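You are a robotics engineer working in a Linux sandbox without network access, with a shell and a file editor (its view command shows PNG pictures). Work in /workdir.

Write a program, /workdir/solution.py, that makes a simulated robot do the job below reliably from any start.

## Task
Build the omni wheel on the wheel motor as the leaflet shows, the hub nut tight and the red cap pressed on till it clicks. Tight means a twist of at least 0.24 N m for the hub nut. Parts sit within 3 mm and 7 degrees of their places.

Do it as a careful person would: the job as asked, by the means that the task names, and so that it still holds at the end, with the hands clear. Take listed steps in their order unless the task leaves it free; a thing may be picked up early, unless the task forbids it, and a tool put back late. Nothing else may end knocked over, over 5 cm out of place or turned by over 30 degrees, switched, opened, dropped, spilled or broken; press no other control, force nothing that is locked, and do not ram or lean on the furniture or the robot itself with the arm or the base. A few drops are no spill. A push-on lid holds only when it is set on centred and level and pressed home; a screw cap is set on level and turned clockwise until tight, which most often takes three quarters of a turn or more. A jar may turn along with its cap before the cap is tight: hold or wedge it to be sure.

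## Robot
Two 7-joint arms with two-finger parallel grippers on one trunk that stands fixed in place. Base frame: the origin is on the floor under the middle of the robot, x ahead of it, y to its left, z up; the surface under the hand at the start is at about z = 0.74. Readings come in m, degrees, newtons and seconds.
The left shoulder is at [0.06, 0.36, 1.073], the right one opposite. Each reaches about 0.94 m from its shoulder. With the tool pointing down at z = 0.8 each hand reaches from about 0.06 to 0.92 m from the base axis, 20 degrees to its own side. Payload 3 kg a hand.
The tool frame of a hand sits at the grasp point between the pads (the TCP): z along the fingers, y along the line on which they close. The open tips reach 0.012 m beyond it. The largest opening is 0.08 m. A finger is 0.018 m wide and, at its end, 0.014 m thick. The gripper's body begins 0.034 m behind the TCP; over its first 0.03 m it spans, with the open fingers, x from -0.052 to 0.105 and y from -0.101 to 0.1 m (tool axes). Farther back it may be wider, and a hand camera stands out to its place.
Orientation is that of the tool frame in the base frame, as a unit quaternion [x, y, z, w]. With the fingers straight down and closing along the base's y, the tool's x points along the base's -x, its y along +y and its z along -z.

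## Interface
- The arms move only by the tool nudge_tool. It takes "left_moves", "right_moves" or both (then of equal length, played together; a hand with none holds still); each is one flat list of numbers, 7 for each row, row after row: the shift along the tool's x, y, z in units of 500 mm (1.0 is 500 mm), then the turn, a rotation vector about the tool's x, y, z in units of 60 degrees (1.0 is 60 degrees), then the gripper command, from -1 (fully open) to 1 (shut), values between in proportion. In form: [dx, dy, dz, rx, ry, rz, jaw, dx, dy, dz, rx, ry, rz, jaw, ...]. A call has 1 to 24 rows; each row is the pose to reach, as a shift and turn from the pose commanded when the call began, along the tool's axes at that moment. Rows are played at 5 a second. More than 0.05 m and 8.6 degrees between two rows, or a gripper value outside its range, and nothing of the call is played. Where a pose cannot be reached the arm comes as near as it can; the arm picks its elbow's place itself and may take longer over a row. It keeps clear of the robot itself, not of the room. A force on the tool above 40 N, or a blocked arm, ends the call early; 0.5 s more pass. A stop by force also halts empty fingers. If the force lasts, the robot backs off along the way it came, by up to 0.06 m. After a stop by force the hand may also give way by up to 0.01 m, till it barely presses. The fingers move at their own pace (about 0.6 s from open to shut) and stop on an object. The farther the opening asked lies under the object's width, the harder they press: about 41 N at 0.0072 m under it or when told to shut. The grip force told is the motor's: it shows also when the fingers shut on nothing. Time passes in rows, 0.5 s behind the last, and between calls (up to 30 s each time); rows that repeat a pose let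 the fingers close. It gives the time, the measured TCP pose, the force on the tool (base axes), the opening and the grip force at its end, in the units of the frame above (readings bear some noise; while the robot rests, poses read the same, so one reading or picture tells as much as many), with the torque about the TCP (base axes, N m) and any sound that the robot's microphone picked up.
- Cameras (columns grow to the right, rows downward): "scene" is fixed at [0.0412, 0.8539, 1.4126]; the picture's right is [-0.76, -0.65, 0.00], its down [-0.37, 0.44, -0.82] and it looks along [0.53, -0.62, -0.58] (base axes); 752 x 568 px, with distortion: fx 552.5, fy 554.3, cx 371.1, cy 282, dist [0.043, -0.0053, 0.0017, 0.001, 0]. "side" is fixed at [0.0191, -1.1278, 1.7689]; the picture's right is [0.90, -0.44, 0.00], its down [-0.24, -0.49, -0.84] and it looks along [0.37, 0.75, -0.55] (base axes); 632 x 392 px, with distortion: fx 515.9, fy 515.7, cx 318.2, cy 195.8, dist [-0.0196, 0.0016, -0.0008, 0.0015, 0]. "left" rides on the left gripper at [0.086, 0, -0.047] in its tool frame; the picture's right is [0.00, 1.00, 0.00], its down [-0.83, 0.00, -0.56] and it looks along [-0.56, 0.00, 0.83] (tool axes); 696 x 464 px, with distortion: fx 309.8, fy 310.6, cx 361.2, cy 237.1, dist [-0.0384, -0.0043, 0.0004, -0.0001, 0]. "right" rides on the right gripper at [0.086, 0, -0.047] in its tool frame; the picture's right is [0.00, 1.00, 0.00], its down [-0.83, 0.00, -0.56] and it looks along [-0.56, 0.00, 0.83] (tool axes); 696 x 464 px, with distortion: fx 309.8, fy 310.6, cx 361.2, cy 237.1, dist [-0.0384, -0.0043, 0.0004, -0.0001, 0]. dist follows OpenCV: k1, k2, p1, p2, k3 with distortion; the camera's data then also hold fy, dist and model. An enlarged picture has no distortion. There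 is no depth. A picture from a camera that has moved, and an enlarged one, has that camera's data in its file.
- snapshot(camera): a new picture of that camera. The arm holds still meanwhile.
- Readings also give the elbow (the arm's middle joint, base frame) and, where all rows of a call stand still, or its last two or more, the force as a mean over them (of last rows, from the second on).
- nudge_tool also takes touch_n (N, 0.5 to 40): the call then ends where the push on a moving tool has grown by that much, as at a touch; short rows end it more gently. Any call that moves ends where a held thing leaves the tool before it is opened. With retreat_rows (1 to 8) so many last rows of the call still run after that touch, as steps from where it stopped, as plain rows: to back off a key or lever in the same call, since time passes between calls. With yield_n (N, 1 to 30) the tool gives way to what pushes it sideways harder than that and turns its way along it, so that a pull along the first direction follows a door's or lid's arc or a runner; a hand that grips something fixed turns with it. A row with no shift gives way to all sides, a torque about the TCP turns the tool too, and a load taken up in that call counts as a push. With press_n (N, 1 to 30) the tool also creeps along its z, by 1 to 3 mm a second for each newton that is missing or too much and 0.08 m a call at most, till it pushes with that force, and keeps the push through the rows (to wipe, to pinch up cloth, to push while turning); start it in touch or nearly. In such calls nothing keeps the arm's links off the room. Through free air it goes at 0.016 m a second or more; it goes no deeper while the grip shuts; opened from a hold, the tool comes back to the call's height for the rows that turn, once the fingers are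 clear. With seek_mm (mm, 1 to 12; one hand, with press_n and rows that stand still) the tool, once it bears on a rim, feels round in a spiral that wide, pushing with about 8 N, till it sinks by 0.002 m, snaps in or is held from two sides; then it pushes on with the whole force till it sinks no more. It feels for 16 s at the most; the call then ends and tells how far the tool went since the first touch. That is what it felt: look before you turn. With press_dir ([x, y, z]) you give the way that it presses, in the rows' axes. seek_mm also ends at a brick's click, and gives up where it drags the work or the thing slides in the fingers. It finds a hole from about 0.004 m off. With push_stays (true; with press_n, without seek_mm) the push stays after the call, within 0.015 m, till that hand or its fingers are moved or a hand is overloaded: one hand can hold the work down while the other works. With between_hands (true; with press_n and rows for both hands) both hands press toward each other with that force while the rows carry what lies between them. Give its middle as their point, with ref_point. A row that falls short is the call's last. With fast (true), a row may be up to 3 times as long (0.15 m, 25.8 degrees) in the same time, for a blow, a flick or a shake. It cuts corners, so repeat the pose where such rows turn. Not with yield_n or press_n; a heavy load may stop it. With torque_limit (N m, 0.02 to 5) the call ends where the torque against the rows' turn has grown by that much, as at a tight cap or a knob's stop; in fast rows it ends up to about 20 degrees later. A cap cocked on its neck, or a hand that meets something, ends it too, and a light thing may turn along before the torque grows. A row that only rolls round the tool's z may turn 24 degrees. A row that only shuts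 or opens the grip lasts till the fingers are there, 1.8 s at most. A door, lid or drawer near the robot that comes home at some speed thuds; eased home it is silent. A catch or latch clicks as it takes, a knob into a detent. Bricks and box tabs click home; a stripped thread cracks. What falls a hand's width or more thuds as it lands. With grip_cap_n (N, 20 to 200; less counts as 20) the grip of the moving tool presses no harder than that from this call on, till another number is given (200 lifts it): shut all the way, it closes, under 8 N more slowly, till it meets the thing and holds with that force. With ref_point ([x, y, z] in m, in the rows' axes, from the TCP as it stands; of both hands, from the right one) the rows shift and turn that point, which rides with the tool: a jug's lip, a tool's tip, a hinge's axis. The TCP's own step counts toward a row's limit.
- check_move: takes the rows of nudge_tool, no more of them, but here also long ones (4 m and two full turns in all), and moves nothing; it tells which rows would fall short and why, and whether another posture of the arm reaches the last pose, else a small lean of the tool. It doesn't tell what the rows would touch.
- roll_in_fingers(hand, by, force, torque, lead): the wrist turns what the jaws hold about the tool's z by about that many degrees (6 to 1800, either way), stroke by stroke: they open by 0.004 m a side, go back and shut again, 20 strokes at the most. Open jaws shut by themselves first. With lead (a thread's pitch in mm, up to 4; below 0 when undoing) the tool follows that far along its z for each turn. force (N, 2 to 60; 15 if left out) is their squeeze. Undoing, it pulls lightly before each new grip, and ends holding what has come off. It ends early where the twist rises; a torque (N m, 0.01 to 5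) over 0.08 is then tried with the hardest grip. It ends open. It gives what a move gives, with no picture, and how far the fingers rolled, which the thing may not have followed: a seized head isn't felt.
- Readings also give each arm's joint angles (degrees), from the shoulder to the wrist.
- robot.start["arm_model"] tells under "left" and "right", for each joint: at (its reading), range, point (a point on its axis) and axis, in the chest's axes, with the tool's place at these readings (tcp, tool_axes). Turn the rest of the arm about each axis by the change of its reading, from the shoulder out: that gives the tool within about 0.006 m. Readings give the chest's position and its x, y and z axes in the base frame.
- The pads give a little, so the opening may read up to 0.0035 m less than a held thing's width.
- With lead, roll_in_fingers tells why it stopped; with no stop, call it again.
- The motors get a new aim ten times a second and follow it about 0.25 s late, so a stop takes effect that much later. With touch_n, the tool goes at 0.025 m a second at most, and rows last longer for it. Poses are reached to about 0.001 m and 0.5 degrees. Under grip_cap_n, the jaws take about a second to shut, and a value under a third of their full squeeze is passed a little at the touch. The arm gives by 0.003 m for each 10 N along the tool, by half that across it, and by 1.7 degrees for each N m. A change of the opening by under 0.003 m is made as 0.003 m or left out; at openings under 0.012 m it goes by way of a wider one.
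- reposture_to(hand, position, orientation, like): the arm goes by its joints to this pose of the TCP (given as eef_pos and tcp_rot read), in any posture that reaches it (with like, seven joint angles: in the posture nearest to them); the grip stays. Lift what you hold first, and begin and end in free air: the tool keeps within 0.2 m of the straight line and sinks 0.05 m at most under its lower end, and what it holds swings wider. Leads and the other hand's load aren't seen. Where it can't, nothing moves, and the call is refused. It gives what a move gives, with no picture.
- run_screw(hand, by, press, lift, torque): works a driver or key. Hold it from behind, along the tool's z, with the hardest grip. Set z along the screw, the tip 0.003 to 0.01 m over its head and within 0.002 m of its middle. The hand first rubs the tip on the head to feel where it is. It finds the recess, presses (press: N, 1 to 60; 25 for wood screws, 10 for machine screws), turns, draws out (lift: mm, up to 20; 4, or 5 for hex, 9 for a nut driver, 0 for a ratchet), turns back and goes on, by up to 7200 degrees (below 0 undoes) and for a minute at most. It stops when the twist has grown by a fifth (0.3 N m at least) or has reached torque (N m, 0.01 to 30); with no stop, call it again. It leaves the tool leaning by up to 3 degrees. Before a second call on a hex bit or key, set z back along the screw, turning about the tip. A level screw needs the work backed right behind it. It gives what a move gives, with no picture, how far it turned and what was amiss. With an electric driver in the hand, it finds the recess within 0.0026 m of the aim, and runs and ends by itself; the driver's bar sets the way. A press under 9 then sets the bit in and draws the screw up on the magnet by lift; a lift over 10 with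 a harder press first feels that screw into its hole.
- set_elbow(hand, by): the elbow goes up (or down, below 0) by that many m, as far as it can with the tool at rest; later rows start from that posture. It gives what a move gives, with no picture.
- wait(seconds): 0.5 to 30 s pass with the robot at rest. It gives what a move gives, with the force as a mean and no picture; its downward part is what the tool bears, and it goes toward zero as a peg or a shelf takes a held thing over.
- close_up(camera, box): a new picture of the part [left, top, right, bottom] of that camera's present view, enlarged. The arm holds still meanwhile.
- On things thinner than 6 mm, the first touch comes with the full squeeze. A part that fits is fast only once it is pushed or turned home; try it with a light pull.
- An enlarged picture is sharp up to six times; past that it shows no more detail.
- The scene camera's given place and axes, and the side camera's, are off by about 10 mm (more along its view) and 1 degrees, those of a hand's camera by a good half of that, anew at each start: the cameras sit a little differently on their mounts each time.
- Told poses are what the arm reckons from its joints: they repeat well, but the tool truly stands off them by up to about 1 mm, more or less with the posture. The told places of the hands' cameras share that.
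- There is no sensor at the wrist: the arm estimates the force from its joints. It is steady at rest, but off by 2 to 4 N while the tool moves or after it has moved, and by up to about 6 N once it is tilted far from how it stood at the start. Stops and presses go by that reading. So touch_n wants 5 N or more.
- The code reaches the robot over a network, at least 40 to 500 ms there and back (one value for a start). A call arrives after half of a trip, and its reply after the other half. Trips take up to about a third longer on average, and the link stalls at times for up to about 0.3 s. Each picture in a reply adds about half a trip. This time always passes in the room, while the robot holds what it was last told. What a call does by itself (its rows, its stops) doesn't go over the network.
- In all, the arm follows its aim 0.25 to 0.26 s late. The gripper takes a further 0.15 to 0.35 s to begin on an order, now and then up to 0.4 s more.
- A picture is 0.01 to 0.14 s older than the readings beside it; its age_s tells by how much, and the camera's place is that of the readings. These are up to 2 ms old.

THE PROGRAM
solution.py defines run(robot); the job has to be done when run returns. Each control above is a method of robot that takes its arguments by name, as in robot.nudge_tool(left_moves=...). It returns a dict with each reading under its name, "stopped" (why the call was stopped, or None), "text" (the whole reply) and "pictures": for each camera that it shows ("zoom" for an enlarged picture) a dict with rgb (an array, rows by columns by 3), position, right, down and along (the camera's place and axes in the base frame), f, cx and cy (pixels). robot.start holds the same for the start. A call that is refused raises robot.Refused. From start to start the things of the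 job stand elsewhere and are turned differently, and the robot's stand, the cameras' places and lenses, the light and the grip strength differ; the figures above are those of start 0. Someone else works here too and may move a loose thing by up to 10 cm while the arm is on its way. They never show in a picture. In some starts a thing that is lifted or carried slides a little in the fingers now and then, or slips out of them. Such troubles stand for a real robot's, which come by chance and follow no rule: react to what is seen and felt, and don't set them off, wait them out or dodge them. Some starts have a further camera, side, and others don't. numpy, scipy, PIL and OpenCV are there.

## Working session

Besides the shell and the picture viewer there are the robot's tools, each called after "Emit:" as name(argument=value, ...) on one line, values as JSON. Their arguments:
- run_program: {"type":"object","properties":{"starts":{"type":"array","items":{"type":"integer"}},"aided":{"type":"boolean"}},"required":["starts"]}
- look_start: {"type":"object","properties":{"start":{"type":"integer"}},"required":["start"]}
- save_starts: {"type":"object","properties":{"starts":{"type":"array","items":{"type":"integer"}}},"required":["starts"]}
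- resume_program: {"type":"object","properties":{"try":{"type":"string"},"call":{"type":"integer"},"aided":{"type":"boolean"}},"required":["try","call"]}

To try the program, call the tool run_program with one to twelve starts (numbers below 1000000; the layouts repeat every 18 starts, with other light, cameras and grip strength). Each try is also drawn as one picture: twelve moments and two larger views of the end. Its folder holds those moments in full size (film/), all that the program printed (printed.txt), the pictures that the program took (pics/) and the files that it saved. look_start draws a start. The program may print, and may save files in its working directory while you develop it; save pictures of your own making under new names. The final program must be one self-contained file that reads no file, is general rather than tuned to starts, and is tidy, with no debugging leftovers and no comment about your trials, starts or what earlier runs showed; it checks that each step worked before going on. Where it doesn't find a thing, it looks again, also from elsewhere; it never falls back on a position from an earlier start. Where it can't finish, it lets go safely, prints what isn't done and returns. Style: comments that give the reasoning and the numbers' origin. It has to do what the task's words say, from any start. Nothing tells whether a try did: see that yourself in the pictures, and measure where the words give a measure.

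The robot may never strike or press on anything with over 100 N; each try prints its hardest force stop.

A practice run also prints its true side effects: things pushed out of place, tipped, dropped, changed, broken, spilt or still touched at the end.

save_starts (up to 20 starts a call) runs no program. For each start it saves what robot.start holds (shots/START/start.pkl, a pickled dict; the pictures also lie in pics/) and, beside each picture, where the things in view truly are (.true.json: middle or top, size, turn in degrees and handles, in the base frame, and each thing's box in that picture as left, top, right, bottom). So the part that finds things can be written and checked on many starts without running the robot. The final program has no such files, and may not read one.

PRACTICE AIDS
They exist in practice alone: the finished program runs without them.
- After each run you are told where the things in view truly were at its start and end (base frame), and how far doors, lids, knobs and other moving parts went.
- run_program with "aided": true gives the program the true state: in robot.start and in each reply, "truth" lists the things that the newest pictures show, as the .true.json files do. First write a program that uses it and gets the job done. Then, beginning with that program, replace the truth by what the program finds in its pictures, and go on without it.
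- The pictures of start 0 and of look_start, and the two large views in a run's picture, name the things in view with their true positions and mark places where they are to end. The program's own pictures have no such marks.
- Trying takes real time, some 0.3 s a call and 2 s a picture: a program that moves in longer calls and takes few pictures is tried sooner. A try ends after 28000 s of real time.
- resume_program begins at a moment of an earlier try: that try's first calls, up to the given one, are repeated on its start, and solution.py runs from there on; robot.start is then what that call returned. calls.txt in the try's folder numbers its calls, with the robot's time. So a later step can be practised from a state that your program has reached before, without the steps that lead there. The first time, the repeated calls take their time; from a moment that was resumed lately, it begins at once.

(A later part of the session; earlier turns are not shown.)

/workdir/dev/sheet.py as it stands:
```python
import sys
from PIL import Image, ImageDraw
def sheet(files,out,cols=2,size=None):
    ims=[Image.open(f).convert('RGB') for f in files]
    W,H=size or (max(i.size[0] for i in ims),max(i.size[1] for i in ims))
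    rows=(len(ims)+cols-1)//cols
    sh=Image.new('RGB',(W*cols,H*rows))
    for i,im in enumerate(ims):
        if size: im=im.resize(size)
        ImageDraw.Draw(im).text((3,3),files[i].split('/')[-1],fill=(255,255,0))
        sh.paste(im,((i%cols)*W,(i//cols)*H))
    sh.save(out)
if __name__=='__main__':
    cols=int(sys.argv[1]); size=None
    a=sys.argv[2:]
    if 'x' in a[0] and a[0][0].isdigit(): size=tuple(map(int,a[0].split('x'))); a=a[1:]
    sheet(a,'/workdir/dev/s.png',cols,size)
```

```bash
cd /workdir; grep -v '^pic' runs/004*/printed.txt | cut -c1-170; cd runs/004*; python3 ../../dev/sheet.py 2 hand0.png hand2.png fing0.png fing2.png fz20.png fa.png
```

```text
left t 1.4 real 0.6 p [0.6005 0.2504 1.0002] err mm [0.5 0.4 0.2] deg [-0.13  0.09  0.04] F [0.2 1.7 0.1] open 0.08 0.0 q [  6.9   5.3   4.6 122.9  -0.3  51.9  31.8] None
   cam [ 0.8  0.5 -0.5] [-0.29  0.15  0.11]
   wait 2.9 [ 0.3  0.3 -0.1] [-0.23 -0.04  0.04] [ 0.5  1.9 -0.6] [  6.9   5.2   4.6 123.1  -0.3  51.7  31.7]
   wait 4.1 [ 0.3  0.3 -0.1] [-0.13  0.09  0.04] [ 0.4  1.9 -0.7] [  6.9   5.2   4.6 123.1  -0.3  51.7  31.7]
   wait 5.2 [ 0.3  0.3 -0.1] [-0.13  0.09  0.04] [ 0.5  1.9 -0.6] [  6.9   5.2   4.6 123.1  -0.3  51.7  31.7]
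   cam [ 0.6  0.2 -0.1] [-0.28  0.08  0.05]
   wait 6.7 [ 0.3  0.3 -0.1] [-0.13  0.09  0.04] [ 0.6  1.9 -0.7] [  6.9   5.2   4.6 123.1  -0.3  51.7  31.7]
   wait 7.9 [ 0.3  0.3 -0.1] [-0.23 -0.04  0.04] [ 0.4  1.8 -0.6] [  6.9   5.2   4.6 123.1  -0.3  51.7  31.7]
   wait 9.0 [ 0.3  0.3 -0.2] [-0.13  0.09  0.04] [ 0.5  1.8 -0.6] [  6.9   5.2   4.6 123.1  -0.3  51.7  31.7]
   wait 12.7 [ 0.3  0.3 -0.1] [-0.13  0.09  0.04] [ 0.4  1.7 -0.7] [  6.9   5.2   4.6 123.1  -0.3  51.7  31.7]
   wait 16.4 [ 0.3  0.3 -0.1] [-0.13  0.09  0.04] [ 0.4  1.9 -0.7] [  6.9   5.2   4.6 123.1  -0.3  51.7  31.7]
   cam [ 0.6  0.2 -0.1] [-0.28  0.09  0.05]
left t 17.5 real 0.4 p [0.6002 0.2501 0.9803] err mm [0.2 0.1 0.3] deg [-0.25  0.07  0.04] F [ 0.4  0.4 -0.3] open 0.08 0.1 q [  6.9   6.8   4.6 124.2  -0.4  49.1  31.8] 
   cam [0.5 0.5 0.2] [-0.27  0.1   0.03]
   wait 18.9 [0.2 0.4 0. ] [-0.25  0.07  0.04] [-0.4  0.2  0. ] [  6.9   6.8   4.6 124.2  -0.4  49.   31.8]
   wait 20.1 [0.2 0.4 0. ] [-0.25  0.07  0.04] [-0.3  0.2 -0.1] [  6.9   6.8   4.6 124.2  -0.4  49.   31.8]
   wait 21.2 [0.2 0.4 0. ] [-0.25  0.07  0.04] [-0.3  0.2 -0.1] [  6.9   6.8   4.6 124.2  -0.4  49.   31.8]
   cam [0.5 0.5 0.2] [-0.27  0.1   0.03]
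   wait 22.7 [0.2 0.4 0. ] [-0.25  0.07  0.04] [-0.3  0.4 -0.1] [  6.9   6.8   4.6 124.2  -0.4  49.   31.8]
   wait 23.9 [0.2 0.4 0. ] [-0.25  0.07  0.04] [-0.3  0.3  0. ] [  6.9   6.8   4.6 124.2  -0.4  49.   31.8]
   wait 25.0 [0.2 0.4 0. ] [-0.25  0.07  0.04] [-0.2  0.4 -0.1] [  6.9   6.8   4.6 124.2  -0.4  49.   31.8]
   wait 28.7 [0.2 0.4 0. ] [-0.25  0.07  0.04] [-0.2  0.4 -0.1] [  6.9   6.8   4.6 124.2  -0.4  49.   31.8]
   wait 32.4 [0.2 0.4 0. ] [-0.25  0.07  0.04] [-0.1  0.2  0. ] [  6.9   6.8   4.6 124.2  -0.4  49.   31.8]
   cam [0.5 0.5 0.2] [-0.27  0.1   0.03]
left t 33.5 real 0.3 p [0.6002 0.2504 0.98  ] err mm [-0.8  0.4  0. ] deg [-0.25  0.07  0.04] F [-0.2  0.3  0.1] open 0.08 0.1 q [  6.9   6.8   4.6 124.2  -0.4  49.   31.
   cam [-0.5  0.5  0.2] [-0.27  0.1   0.03]
   wait 35.0 [-0.8  0.4  0. ] [-0.25  0.07  0.04] [-0.1  0.2  0. ] [  6.9   6.8   4.6 124.2  -0.4  49.   31.8]
   wait 36.1 [-0.8  0.4  0. ] [-0.25  0.07  0.04] [-0.1  0.2  0. ] [  6.9   6.8   4.6 124.2  -0.4  49.   31.8]
   wait 37.3 [-0.8  0.4  0. ] [-0.25  0.07  0.04] [-0.1  0.4  0.1] [  6.9   6.8   4.6 124.2  -0.4  49.   31.8]
   cam [-0.5  0.5  0.2] [-0.27  0.1   0.03]
   wait 38.7 [-0.8  0.4  0. ] [-0.25  0.07  0.04] [-0.2  0.4 -0.1] [  6.9   6.8   4.6 124.2  -0.4  49.   31.8]
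   wait 39.9 [-0.8  0.4  0. ] [-0.25  0.07  0.04] [-0.1  0.3  0. ] [  6.9   6.8   4.6 124.2  -0.4  49.   31.8]
   wait 41.1 [-0.8  0.4  0. ] [-0.25  0.07  0.04] [0.  0.2 0. ] [  6.9   6.8   4.6 124.2  -0.4  49.   31.8]
   wait 44.7 [-0.8  0.4  0. ] [-0.25  0.07  0.04] [-0.2  0.3  0.1] [  6.9   6.8   4.6 124.2  -0.4  49.   31.8]
   wait 48.4 [-0.8  0.4  0. ] [-0.25  0.07  0.04] [-0.2  0.3  0. ] [  6.9   6.8   4.6 124.2  -0.4  49.   31.8]
   cam [-0.5  0.5  0.2] [-0.27  0.1   0.03]
right t 50.8 real 0.8 p [ 0.6002 -0.2006  0.9504] err mm [ 0.2 -0.6  0.4] deg [0.05 0.1  0.1 ] F [-0.4  1.3  3.8] open 0.08 0.1 q [ 1.550e+01  1.130e+01  1.000e+00  1.229
  6.640e+01] None
   cam [-1.2 -0.2  0.5] [ 0.07  0.12 -0.08]
   wait 52.2 [ 0.  -0.5  0.1] [ 0.2   0.16 -0.05] [0.4 1.6 3.2] [ 1.55e+01  1.14e+01  1.00e+00  1.23e+02 -1.00e-01  4.57e+01  6.64e+01]
   wait 53.4 [ 0.  -0.5  0.2] [ 0.2   0.16 -0.05] [0.4 1.6 3.2] [ 1.55e+01  1.14e+01  1.00e+00  1.23e+02 -1.00e-01  4.57e+01  6.64e+01]
   wait 54.6 [ 0.  -0.5  0.1] [ 0.2   0.16 -0.05] [0.4 1.6 3.2] [ 1.55e+01  1.14e+01  1.00e+00  1.23e+02 -1.00e-01  4.57e+01  6.64e+01]
   cam [-0.8 -0.7  0.5] [0.07 0.11 0.01]
   wait 56.1 [ 0.  -0.5  0.1] [ 0.2   0.16 -0.05] [0.3 1.6 3.2] [ 1.55e+01  1.14e+01  1.00e+00  1.23e+02 -1.00e-01  4.57e+01  6.64e+01]
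   wait 57.4 [ 0.  -0.5  0.2] [ 0.2   0.16 -0.05] [0.3 1.6 3.2] [ 1.55e+01  1.14e+01  1.00e+00  1.23e+02 -1.00e-01  4.57e+01  6.64e+01]
   wait 58.6 [ 0.  -0.5  0.2] [ 0.2   0.16 -0.05] [0.3 1.7 3.2] [ 1.55e+01  1.14e+01  1.00e+00  1.23e+02 -1.00e-01  4.57e+01  6.64e+01]
   wait 62.3 [ 0.  -0.5  0.2] [ 0.2   0.16 -0.05] [0.3 1.7 3.2] [ 1.55e+01  1.14e+01  1.00e+00  1.23e+02 -1.00e-01  4.57e+01  6.64e+01]
   wait 66.0 [ 0.  -0.5  0.1] [ 0.2   0.16 -0.05] [0.2 1.7 3.1] [ 1.55e+01  1.14e+01  1.00e+00  1.23e+02 -1.00e-01  4.57e+01  6.64e+01]
   cam [-0.8 -0.7  0.5] [0.07 0.11 0.01]
right t 67.1 real 0.4 p [ 0.6    -0.2005  0.9501] err mm [-0.3 -0.5  0.1] deg [ 0.2   0.16 -0.05] F [0.3 1.7 3.1] open 0.08 0.0 q [ 1.55e+01  1.14e+01  1.00e+00  1.23e+02
right t 68.0 real 0.4 p [ 0.6    -0.2005  0.9501] err mm [-0.6 -0.5  0.1] deg [ 0.2   0.16 -0.05] F [0.3 1.7 3.1] open 0.08 0.0 q [ 1.55e+01  1.14e+01  1.00e+00  1.23e+02
right t 68.9 real 0.7 p [ 0.6009 -0.1993  0.9502] err mm [0.  0.7 0.2] deg [ 0.2   0.16 -0.05] F [0.3 1.6 2.2] open 0.08 0.1 q [ 1.550e+01  1.150e+01  1.000e+00  1.228e+0
  6.650e+01] None
right t 69.7 real 0.3 p [ 0.6017 -0.2004  0.9504] err mm [ 0.5 -0.4  0.4] deg [ 0.2   0.16 -0.05] F [-0.5  1.9  3.1] open 0.08 0.0 q [ 15.4  11.5   0.9 122.7   0.   45.8 
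right t 70.6 real 0.3 p [ 0.6017 -0.2003  0.9503] err mm [ 0.2 -0.3  0.3] deg [ 0.2   0.16 -0.05] F [-0.6  1.9  3.1] open 0.08 0.1 q [ 1.550e+01  1.160e+01  9.000e-01  1.
  6.640e+01] None
right t 71.5 real 0.3 p [ 0.6017 -0.2003  0.9504] err mm [-0.1 -0.3  0.4] deg [ 0.2   0.16 -0.05] F [-0.5  2.   3.1] open 0.08 0.2 q [ 15.5  11.5   0.9 122.7   0.   45.8 
right t 72.3 real 0.3 p [ 0.6023 -0.1999  0.9501] err mm [0.2 0.1 0.1] deg [ 0.2   0.16 -0.05] F [-0.8  1.6  4. ] open 0.08 0.0 q [ 1.550e+01  1.170e+01  1.000e+00  1.225
  6.640e+01] None
right t 73.2 real 0.3 p [ 0.6023 -0.2002  0.9504] err mm [-0.1 -0.2  0.4] deg [ 0.2   0.16 -0.05] F [-0.5  1.3  4.1] open 0.08 0.0 q [ 1.550e+01  1.160e+01  9.000e-01  1.
  6.640e+01] None
right t 74.6 real 1.0 p [ 0.6026 -0.2003  0.94  ] err mm [ 0.2 -0.3  0. ] deg [ 0.2   0.16 -0.05] F [1.7 1.4 3. ] open 0.08 0.1 q [ 1.550e+01  1.270e+01  9.000e-01  1.229
  6.640e+01] None
right t 76.1 real 0.5 p [ 0.6024 -0.2002  0.9303] err mm [ 0.  -0.2  0.3] deg [ 0.2   0.16 -0.05] F [1.1 1.5 3. ] open 0.08 0.0 q [ 1.550e+01  1.360e+01  9.000e-01  1.232
  6.640e+01] None
right t 77.6 real 0.5 p [ 0.6021 -0.2004  0.9199] err mm [-0.3 -0.4 -0.1] deg [ 0.2   0.16 -0.05] F [-1.4  2.6  2.2] open 0.08 0.0 q [ 1.550e+01  1.470e+01  9.000e-01  1.
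  6.640e+01] None
right t 79.0 real 0.5 p [ 0.6028 -0.2004  0.9102] err mm [ 0.4 -0.4  0.2] deg [ 0.2   0.16 -0.05] F [0.6 2.2 3.2] open 0.08 0.0 q [ 1.550e+01  1.570e+01  9.000e-01  1.236
  6.640e+01] None
right t 80.5 real 0.9 p [ 0.6028 -0.2004  0.9004] err mm [ 0.4 -0.4  0.4] deg [ 0.2   0.16 -0.05] F [-1.4  2.5  2.1] open 0.08 0.0 q [ 15.5  16.8   0.9 123.8  -0.2  39.5 
right t 82.0 real 0.5 p [ 0.6028 -0.2007  0.8902] err mm [ 0.4 -0.7  0.2] deg [ 0.2   0.16 -0.05] F [1.4 2.3 3.4] open 0.08 0.1 q [ 15.5  17.9   0.9 123.9  -0.2  38.2  66
right t 84.0 real 0.8 p [ 0.5997 -0.3003  0.9001] err mm [-0.3 -0.3  0.1] deg [ 0.   -0.34  0.11] F [0.3 3.6 1.6] open 0.08 0.1 q [  1.8  13.6   4.5 128.9  -1.8  37.2   7
right t 85.7 real 1.1 p [ 0.5997 -0.3003  0.9   ] err mm [-0.3 -0.3  0. ] deg [ 0.   -0.34 -0.11] F [0.2 3.  1.8] open 0.08 0.0 q [  1.9  13.6   4.4 128.8  -1.8  37.2   7
right t 89.1 real 0.7 p [ 0.5997 -0.3003  0.9   ] err mm [-0.3 -0.3  0. ] deg [ 0.   -0.46 -0.11] F [0.2 3.  1.8] open 0.04 0.0 q [  1.9  13.6   4.4 128.8  -1.8  37.2   7
right t 92.1 real 0.8 p [ 0.5997 -0.3002  0.9001] err mm [-0.3 -0.2  0.1] deg [ 0.   -0.46 -0.11] F [0.1 3.1 1.8] open 0.02 0.2 q [  1.9  13.6   4.4 128.8  -1.8  37.2   7
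right t 95.1 real 0.9 p [ 0.5997 -0.3003  0.9   ] err mm [-0.3 -0.3  0. ] deg [ 0.   -0.46 -0.11] F [0.1 3.1 1.9] open 0.0 31.9 q [  1.9  13.6   4.4 128.8  -1.8  37.2   7
right t 97.5 real 0.8 p [ 0.5997 -0.3002  0.9001] err mm [-0.3 -0.2  0.1] deg [ 0.   -0.46 -0.11] F [0.1 3.1 1.8] open 0.08 0.1 q [  1.9  13.6   4.4 128.8  -1.8  37.2   7
right t 100.2 real 1.4 p [ 0.7828 -0.0715  0.8773] err mm [-37.8 -46.5   4.4] deg [ 0.   -1.74  0.  ] F [0.5 1.1 3.8] open 0.08 0.1 q [18.9 71.5  6.7 31.  -3.4 85.2 22. ]
right t 103.3 real 1.3 p [ 0.706  -0.0713  0.8687] err mm [-37.9 -46.3   2.7] deg [ 0.2  -1.82  0.16] F [-0.1  2.5  1.7] open 0.08 0.1 q [ 34.8  36.  -12.  107.9 -19.5  1
right t 106.3 real 0.9 p [ 0.7589 -0.0971  0.8716] err mm [-38. -47.   4.] deg [ 0.02 -1.4   0.21] F [-0.9  2.9  2.6] open 0.08 0.0 q [  3.8  45.7  20.   86.3 -14.   40.7
right t 108.6 real 0.9 p [ 0.7353 -0.2091  0.8342] err mm [-37.1 -46.    4. ] deg [ 0.37 -1.6  -0.1 ] F [0.9 1.6 2.2] open 0.08 0.0 q [ -1.4  42.8  16.2  93.9 -15.8  43.8
right t 111.6 real 1.0 p [ 0.7642 -0.206   0.8315] err mm [-36.1 -46.    5. ] deg [-0.04 -1.94 -0.23] F [-0.8  3.   2.3] open 0.08 0.1 q [ 7.3 62.5  7.8 53.4 -3.3 82.1 13
right t 114.6 real 1.1 p [ 0.6811 -0.2072  0.833 ] err mm [-37.  -47.2   2.2] deg [-0.02 -1.71  0.11] F [0.4 2.9 2.4] open 0.08 0.1 q [ 24.7  32.6 -13.1 122.9 -20.4  -0.9
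right t 117.7 real 0.9 p [ 0.7358 -0.2032  0.8336] err mm [-36.6 -46.3   3.4] deg [-0.1  -1.85  0.05] F [-2.3  0.3  3. ] open 0.08 0.0 q [18.6 41.9 -6.2 93.8  5.2 42.8 60
left t 122.2 real 1.9 p [0.5493 0.1502 0.9998] err mm [-0.7  0.2 -0.2] deg [ 0.13 -0.26 -0.14] F [2.1 0.8 0.5] open 0.08 0.0 q [   4.4    3.6    5.1  133.    70.1   59.6 
right t 124.3 real 1.4 p [ 0.5121 -0.2466  0.8762] err mm [-37.9 -46.6  -3.8] deg [ 0.11 -1.95  0.11] F [0.5 3.  1.4] open 0.04 0.0 q [ 12.2   6.    1.9 145.5  -1.4  26.6
hand at [ 0.5121 -0.2466  0.8764] [[-9.99548102e-01  1.99954810e-03  2.99932215e-02]
 [ 1.99954810e-03  9.99998000e-01 -2.99932215e-05]
 [-2.99932215e-02  2.99932215e-05 -9.99550102e-01]]
right t 131.4 real 1.1 p [ 0.5123 -0.2469  0.8762] err mm [-37.7 -46.9  -3.8] deg [ 0.1  -1.45  0.07] F [-1.5  1.6  0.7] open 0.04 0.1 q [  8.4   6.2   5.5 145.1  -1.9  2
hand at [ 0.5124 -0.2469  0.8765] [[-0.7078231  -0.70593883  0.02523553]
 [-0.70613086  0.70807913  0.00177625]
 [-0.01912268 -0.01656232 -0.99967996]]
right t 138.7 real 0.9 p [ 0.5121 -0.2467  0.8762] err mm [-37.9 -46.7  -3.8] deg [-0.24 -1.7   0.32] F [-0.3  1.5  4.2] open 0.04 0.0 q [  4.7   6.2   9.1 145.2  -3.6  2
hand at [ 0.5121 -0.2464  0.8765] [[ 0.00278416 -0.99951197  0.03111374]
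 [-0.999992   -0.00287216 -0.00278416]
 [ 0.00287216 -0.03110574 -0.99951197]]
```

View /workdir/dev/s.png

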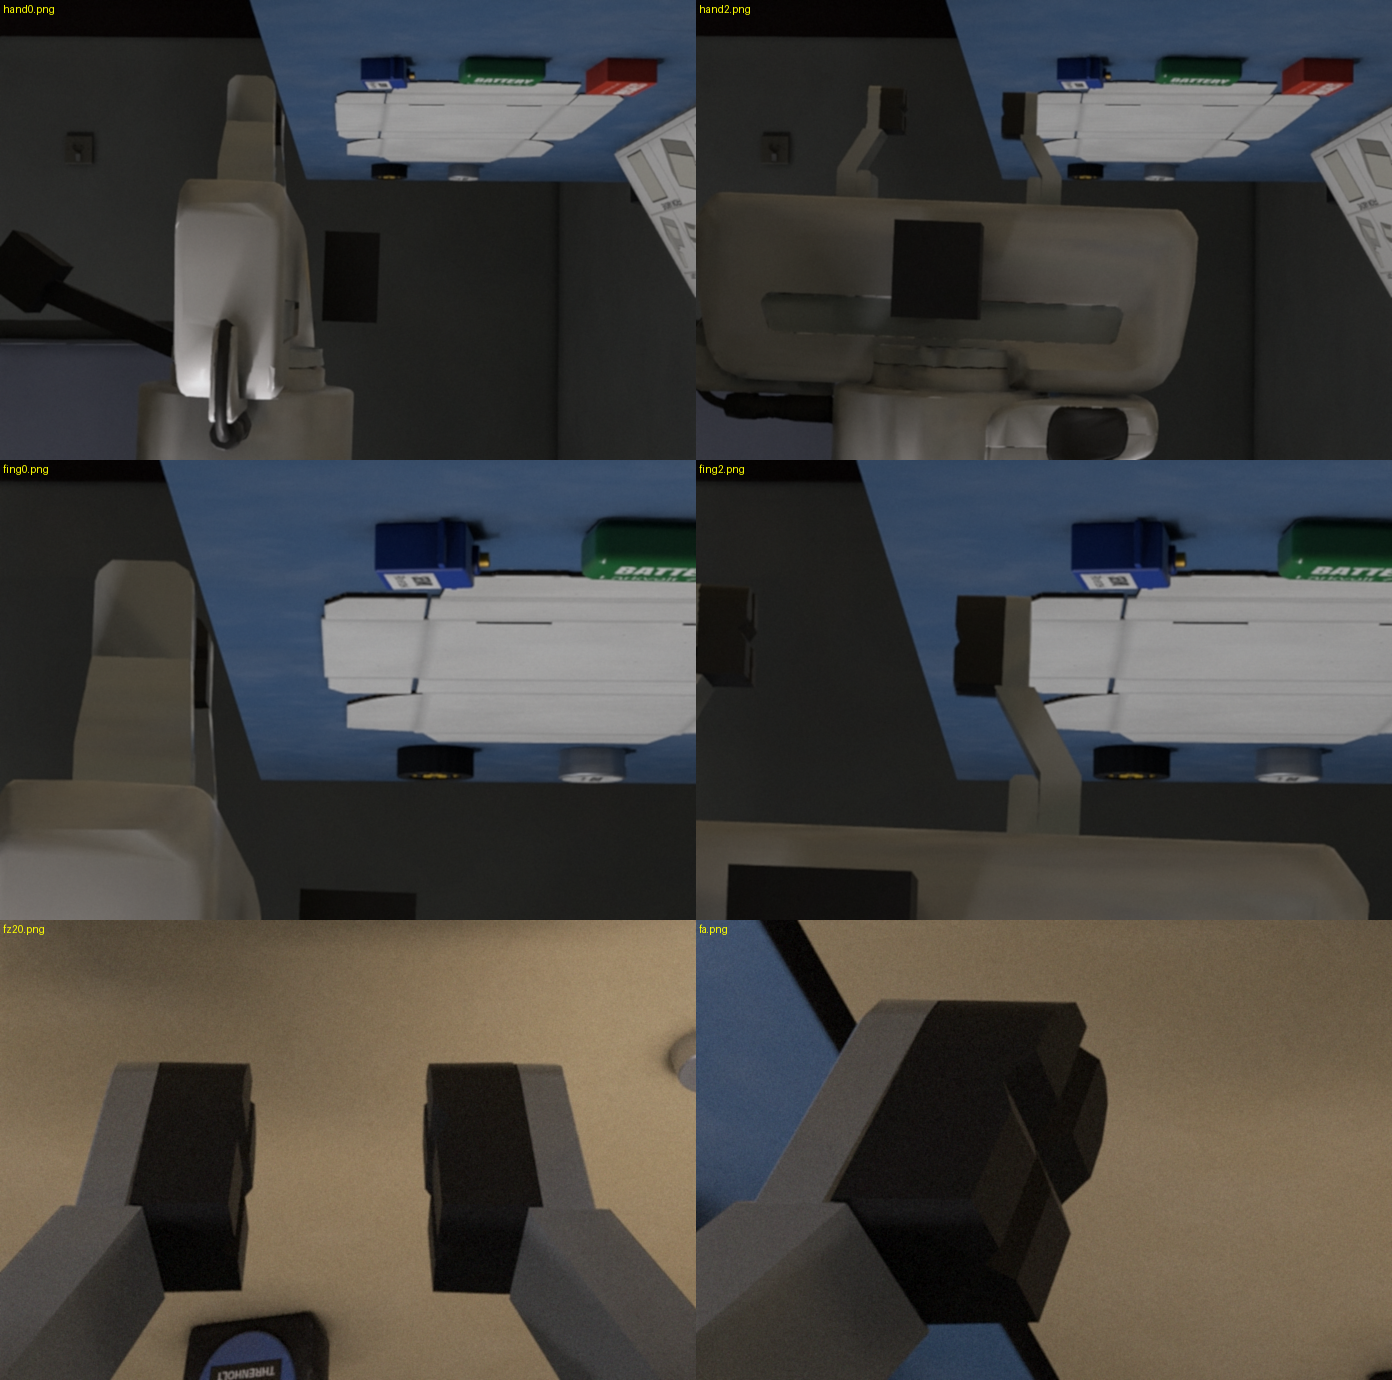

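```bash
cd /workdir; cat > dev/meas0.py <<'E'
import numpy as np, cv2, pickle
from scipy.spatial.transform import Rotation as Rot
D='runs/003_start0/'
xc=np.r_[np.array([0.42,-2.88,-2.81])*1e-3,np.radians([0.32,-0.217,-0.275])]
def load(n,D=D,xc=xc):
    v=pickle.load(open(D+n+'.pkl','rb')); C=Rot.from_matrix(np.c_[v['right'],v['down'],v['along']]).as_matrix()
    v['o']=v['position']+C@xc[:3]; v['C']=C@Rot.from_rotvec(xc[3:]).as_matrix(); return v
def ray(v,u,w):
    d=v['C']@[(u-v['cx'])/v['f'],(w-v['cy'])/v['f'],1]; return d/np.linalg.norm(d)
def tri(*obs):
    A=0;b=0
    for n,u,w in obs:
        v=load(n); d=ray(v,u,w); P=np.eye(3)-np.outer(d,d); A=A+P; b=b+P@v['o']
    return np.linalg.solve(A,b).round(4)
def plane(n,u,w,z):
    v=load(n); d=ray(v,u,w); return (v['o']+d*(z-v['o'][2])/d[2]).round(4)
if __name__=='__main__':
    print('top',tri(('mz1',1094-752,833-567),('mz4',1107-752,1494-1134),('mz7',341,1537-1134)))
    print('holeL',tri(('mz1',1137-752,796-567),('mz4',1094-752,1323-1134),('mz7',385,1333-1134)))
    print('holeR',tri(('mz1',1058-752,796-567),('mz7',303,1332-1134)))
    print('c1',tri(('mz1',999-752,684-567),('mz4',996-752,1390-1134),('mz7',203,1191-1134)))
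    print('c2',tri(('mz1',1200-752,686-567),('mz4',977-752,1215-1134),('mz7',487,1195-1134)))
    print('c3',tri(('mz1',1194-752,881-567),('mz4',1200-752,1211-1134)))
    print('s2',tri(('mz1',1181-752,705-567),('mz4',1000-752,1236-1134),('mz7',455,1207-1134)))
    print('cap',tri(('mz1',1246-752,893-567),('mz4',1219-752,1158-1134),('mz7',499,1291-1134)))
    print('nut',tri(('mz1',880-752,823-567),('mz7',97,1264-1134)))
    for n,z,pts in [('blue0',0.752,[(354,706),(336,706),(373,706),(300,712),(287,712),(408,701),(354,623),(277,512),(237,534),(194,574),(266,605),(288,591),(262,524),(264,542),(279,522),(281,540),(389,500),(407,510),(409,527),(391,512),(295,647),(316,631)]),]:
        c=plane(n,pts[0][0],pts[0][1]-460,z); print(c)
        a=plane(n,408,701-460,z)-plane(n,300,712-460,z); a/=np.linalg.norm(a); b=np.cross([0,0,1],a)
        for u,w in pts: q=plane(n,u,w-460,z)-c; print((u,w),np.round([q@a*1e3,q@b*1e3,np.linalg.norm(q)*1e3],1))
E
python3 dev/meas0.py; cd runs/004*;  python3 ../../dev/sheet.py 2 dow0.png dowz1.png dowz2.png spz0.png spz2.png ../003_start0/rack1.png
```

```text
top [0.7151 0.1895 0.8778]
holeL [0.7155 0.208  0.7911]
holeR [0.7157 0.1708 0.7908]
c1 [0.6609 0.135  0.7461]
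c2 [0.6616 0.2443 0.7471]
c3 [0.77   0.244  0.7487]
s2 [0.6718 0.2337 0.7483]
cap [0.7745 0.2715 0.7559]
nut [0.7365 0.0693 0.7534]
[0.6925 0.3869 0.752 ]
(354, 706) [0. 0. 0.]
(336, 706) [-6.3  0.6  6.3]
(373, 706) [ 6.6 -0.7  6.6]
(300, 712) [-18.9  -0.1  18.9]
(287, 712) [-23.5   0.3  23.5]
(408, 701) [18.9 -0.1 18.9]
(354, 623) [ 3.  28.6 28.8]
(277, 512) [-19.4  68.8  71.5]
(237, 534) [-33.9  62.8  71.4]
(194, 574) [-50.2  51.   71.5]
(266, 605) [-26.6  37.9  46.3]
(288, 591) [-18.6  41.8  45.8]
(262, 524) [-25.   65.3  69.9]
(264, 542) [-24.9  59.2  64.2]
(279, 522) [-19.2  65.4  68.2]
(281, 540) [-19.1  59.3  62.3]
(389, 500) [19.  68.8 71.4]
(407, 510) [24.7 64.9 69.4]
(409, 527) [24.9 59.1 64.2]
(391, 512) [19.3 64.8 67.6]
(295, 647) [-18.3  22.5  29. ]
(316, 631) [-10.4  27.2  29.2]
```

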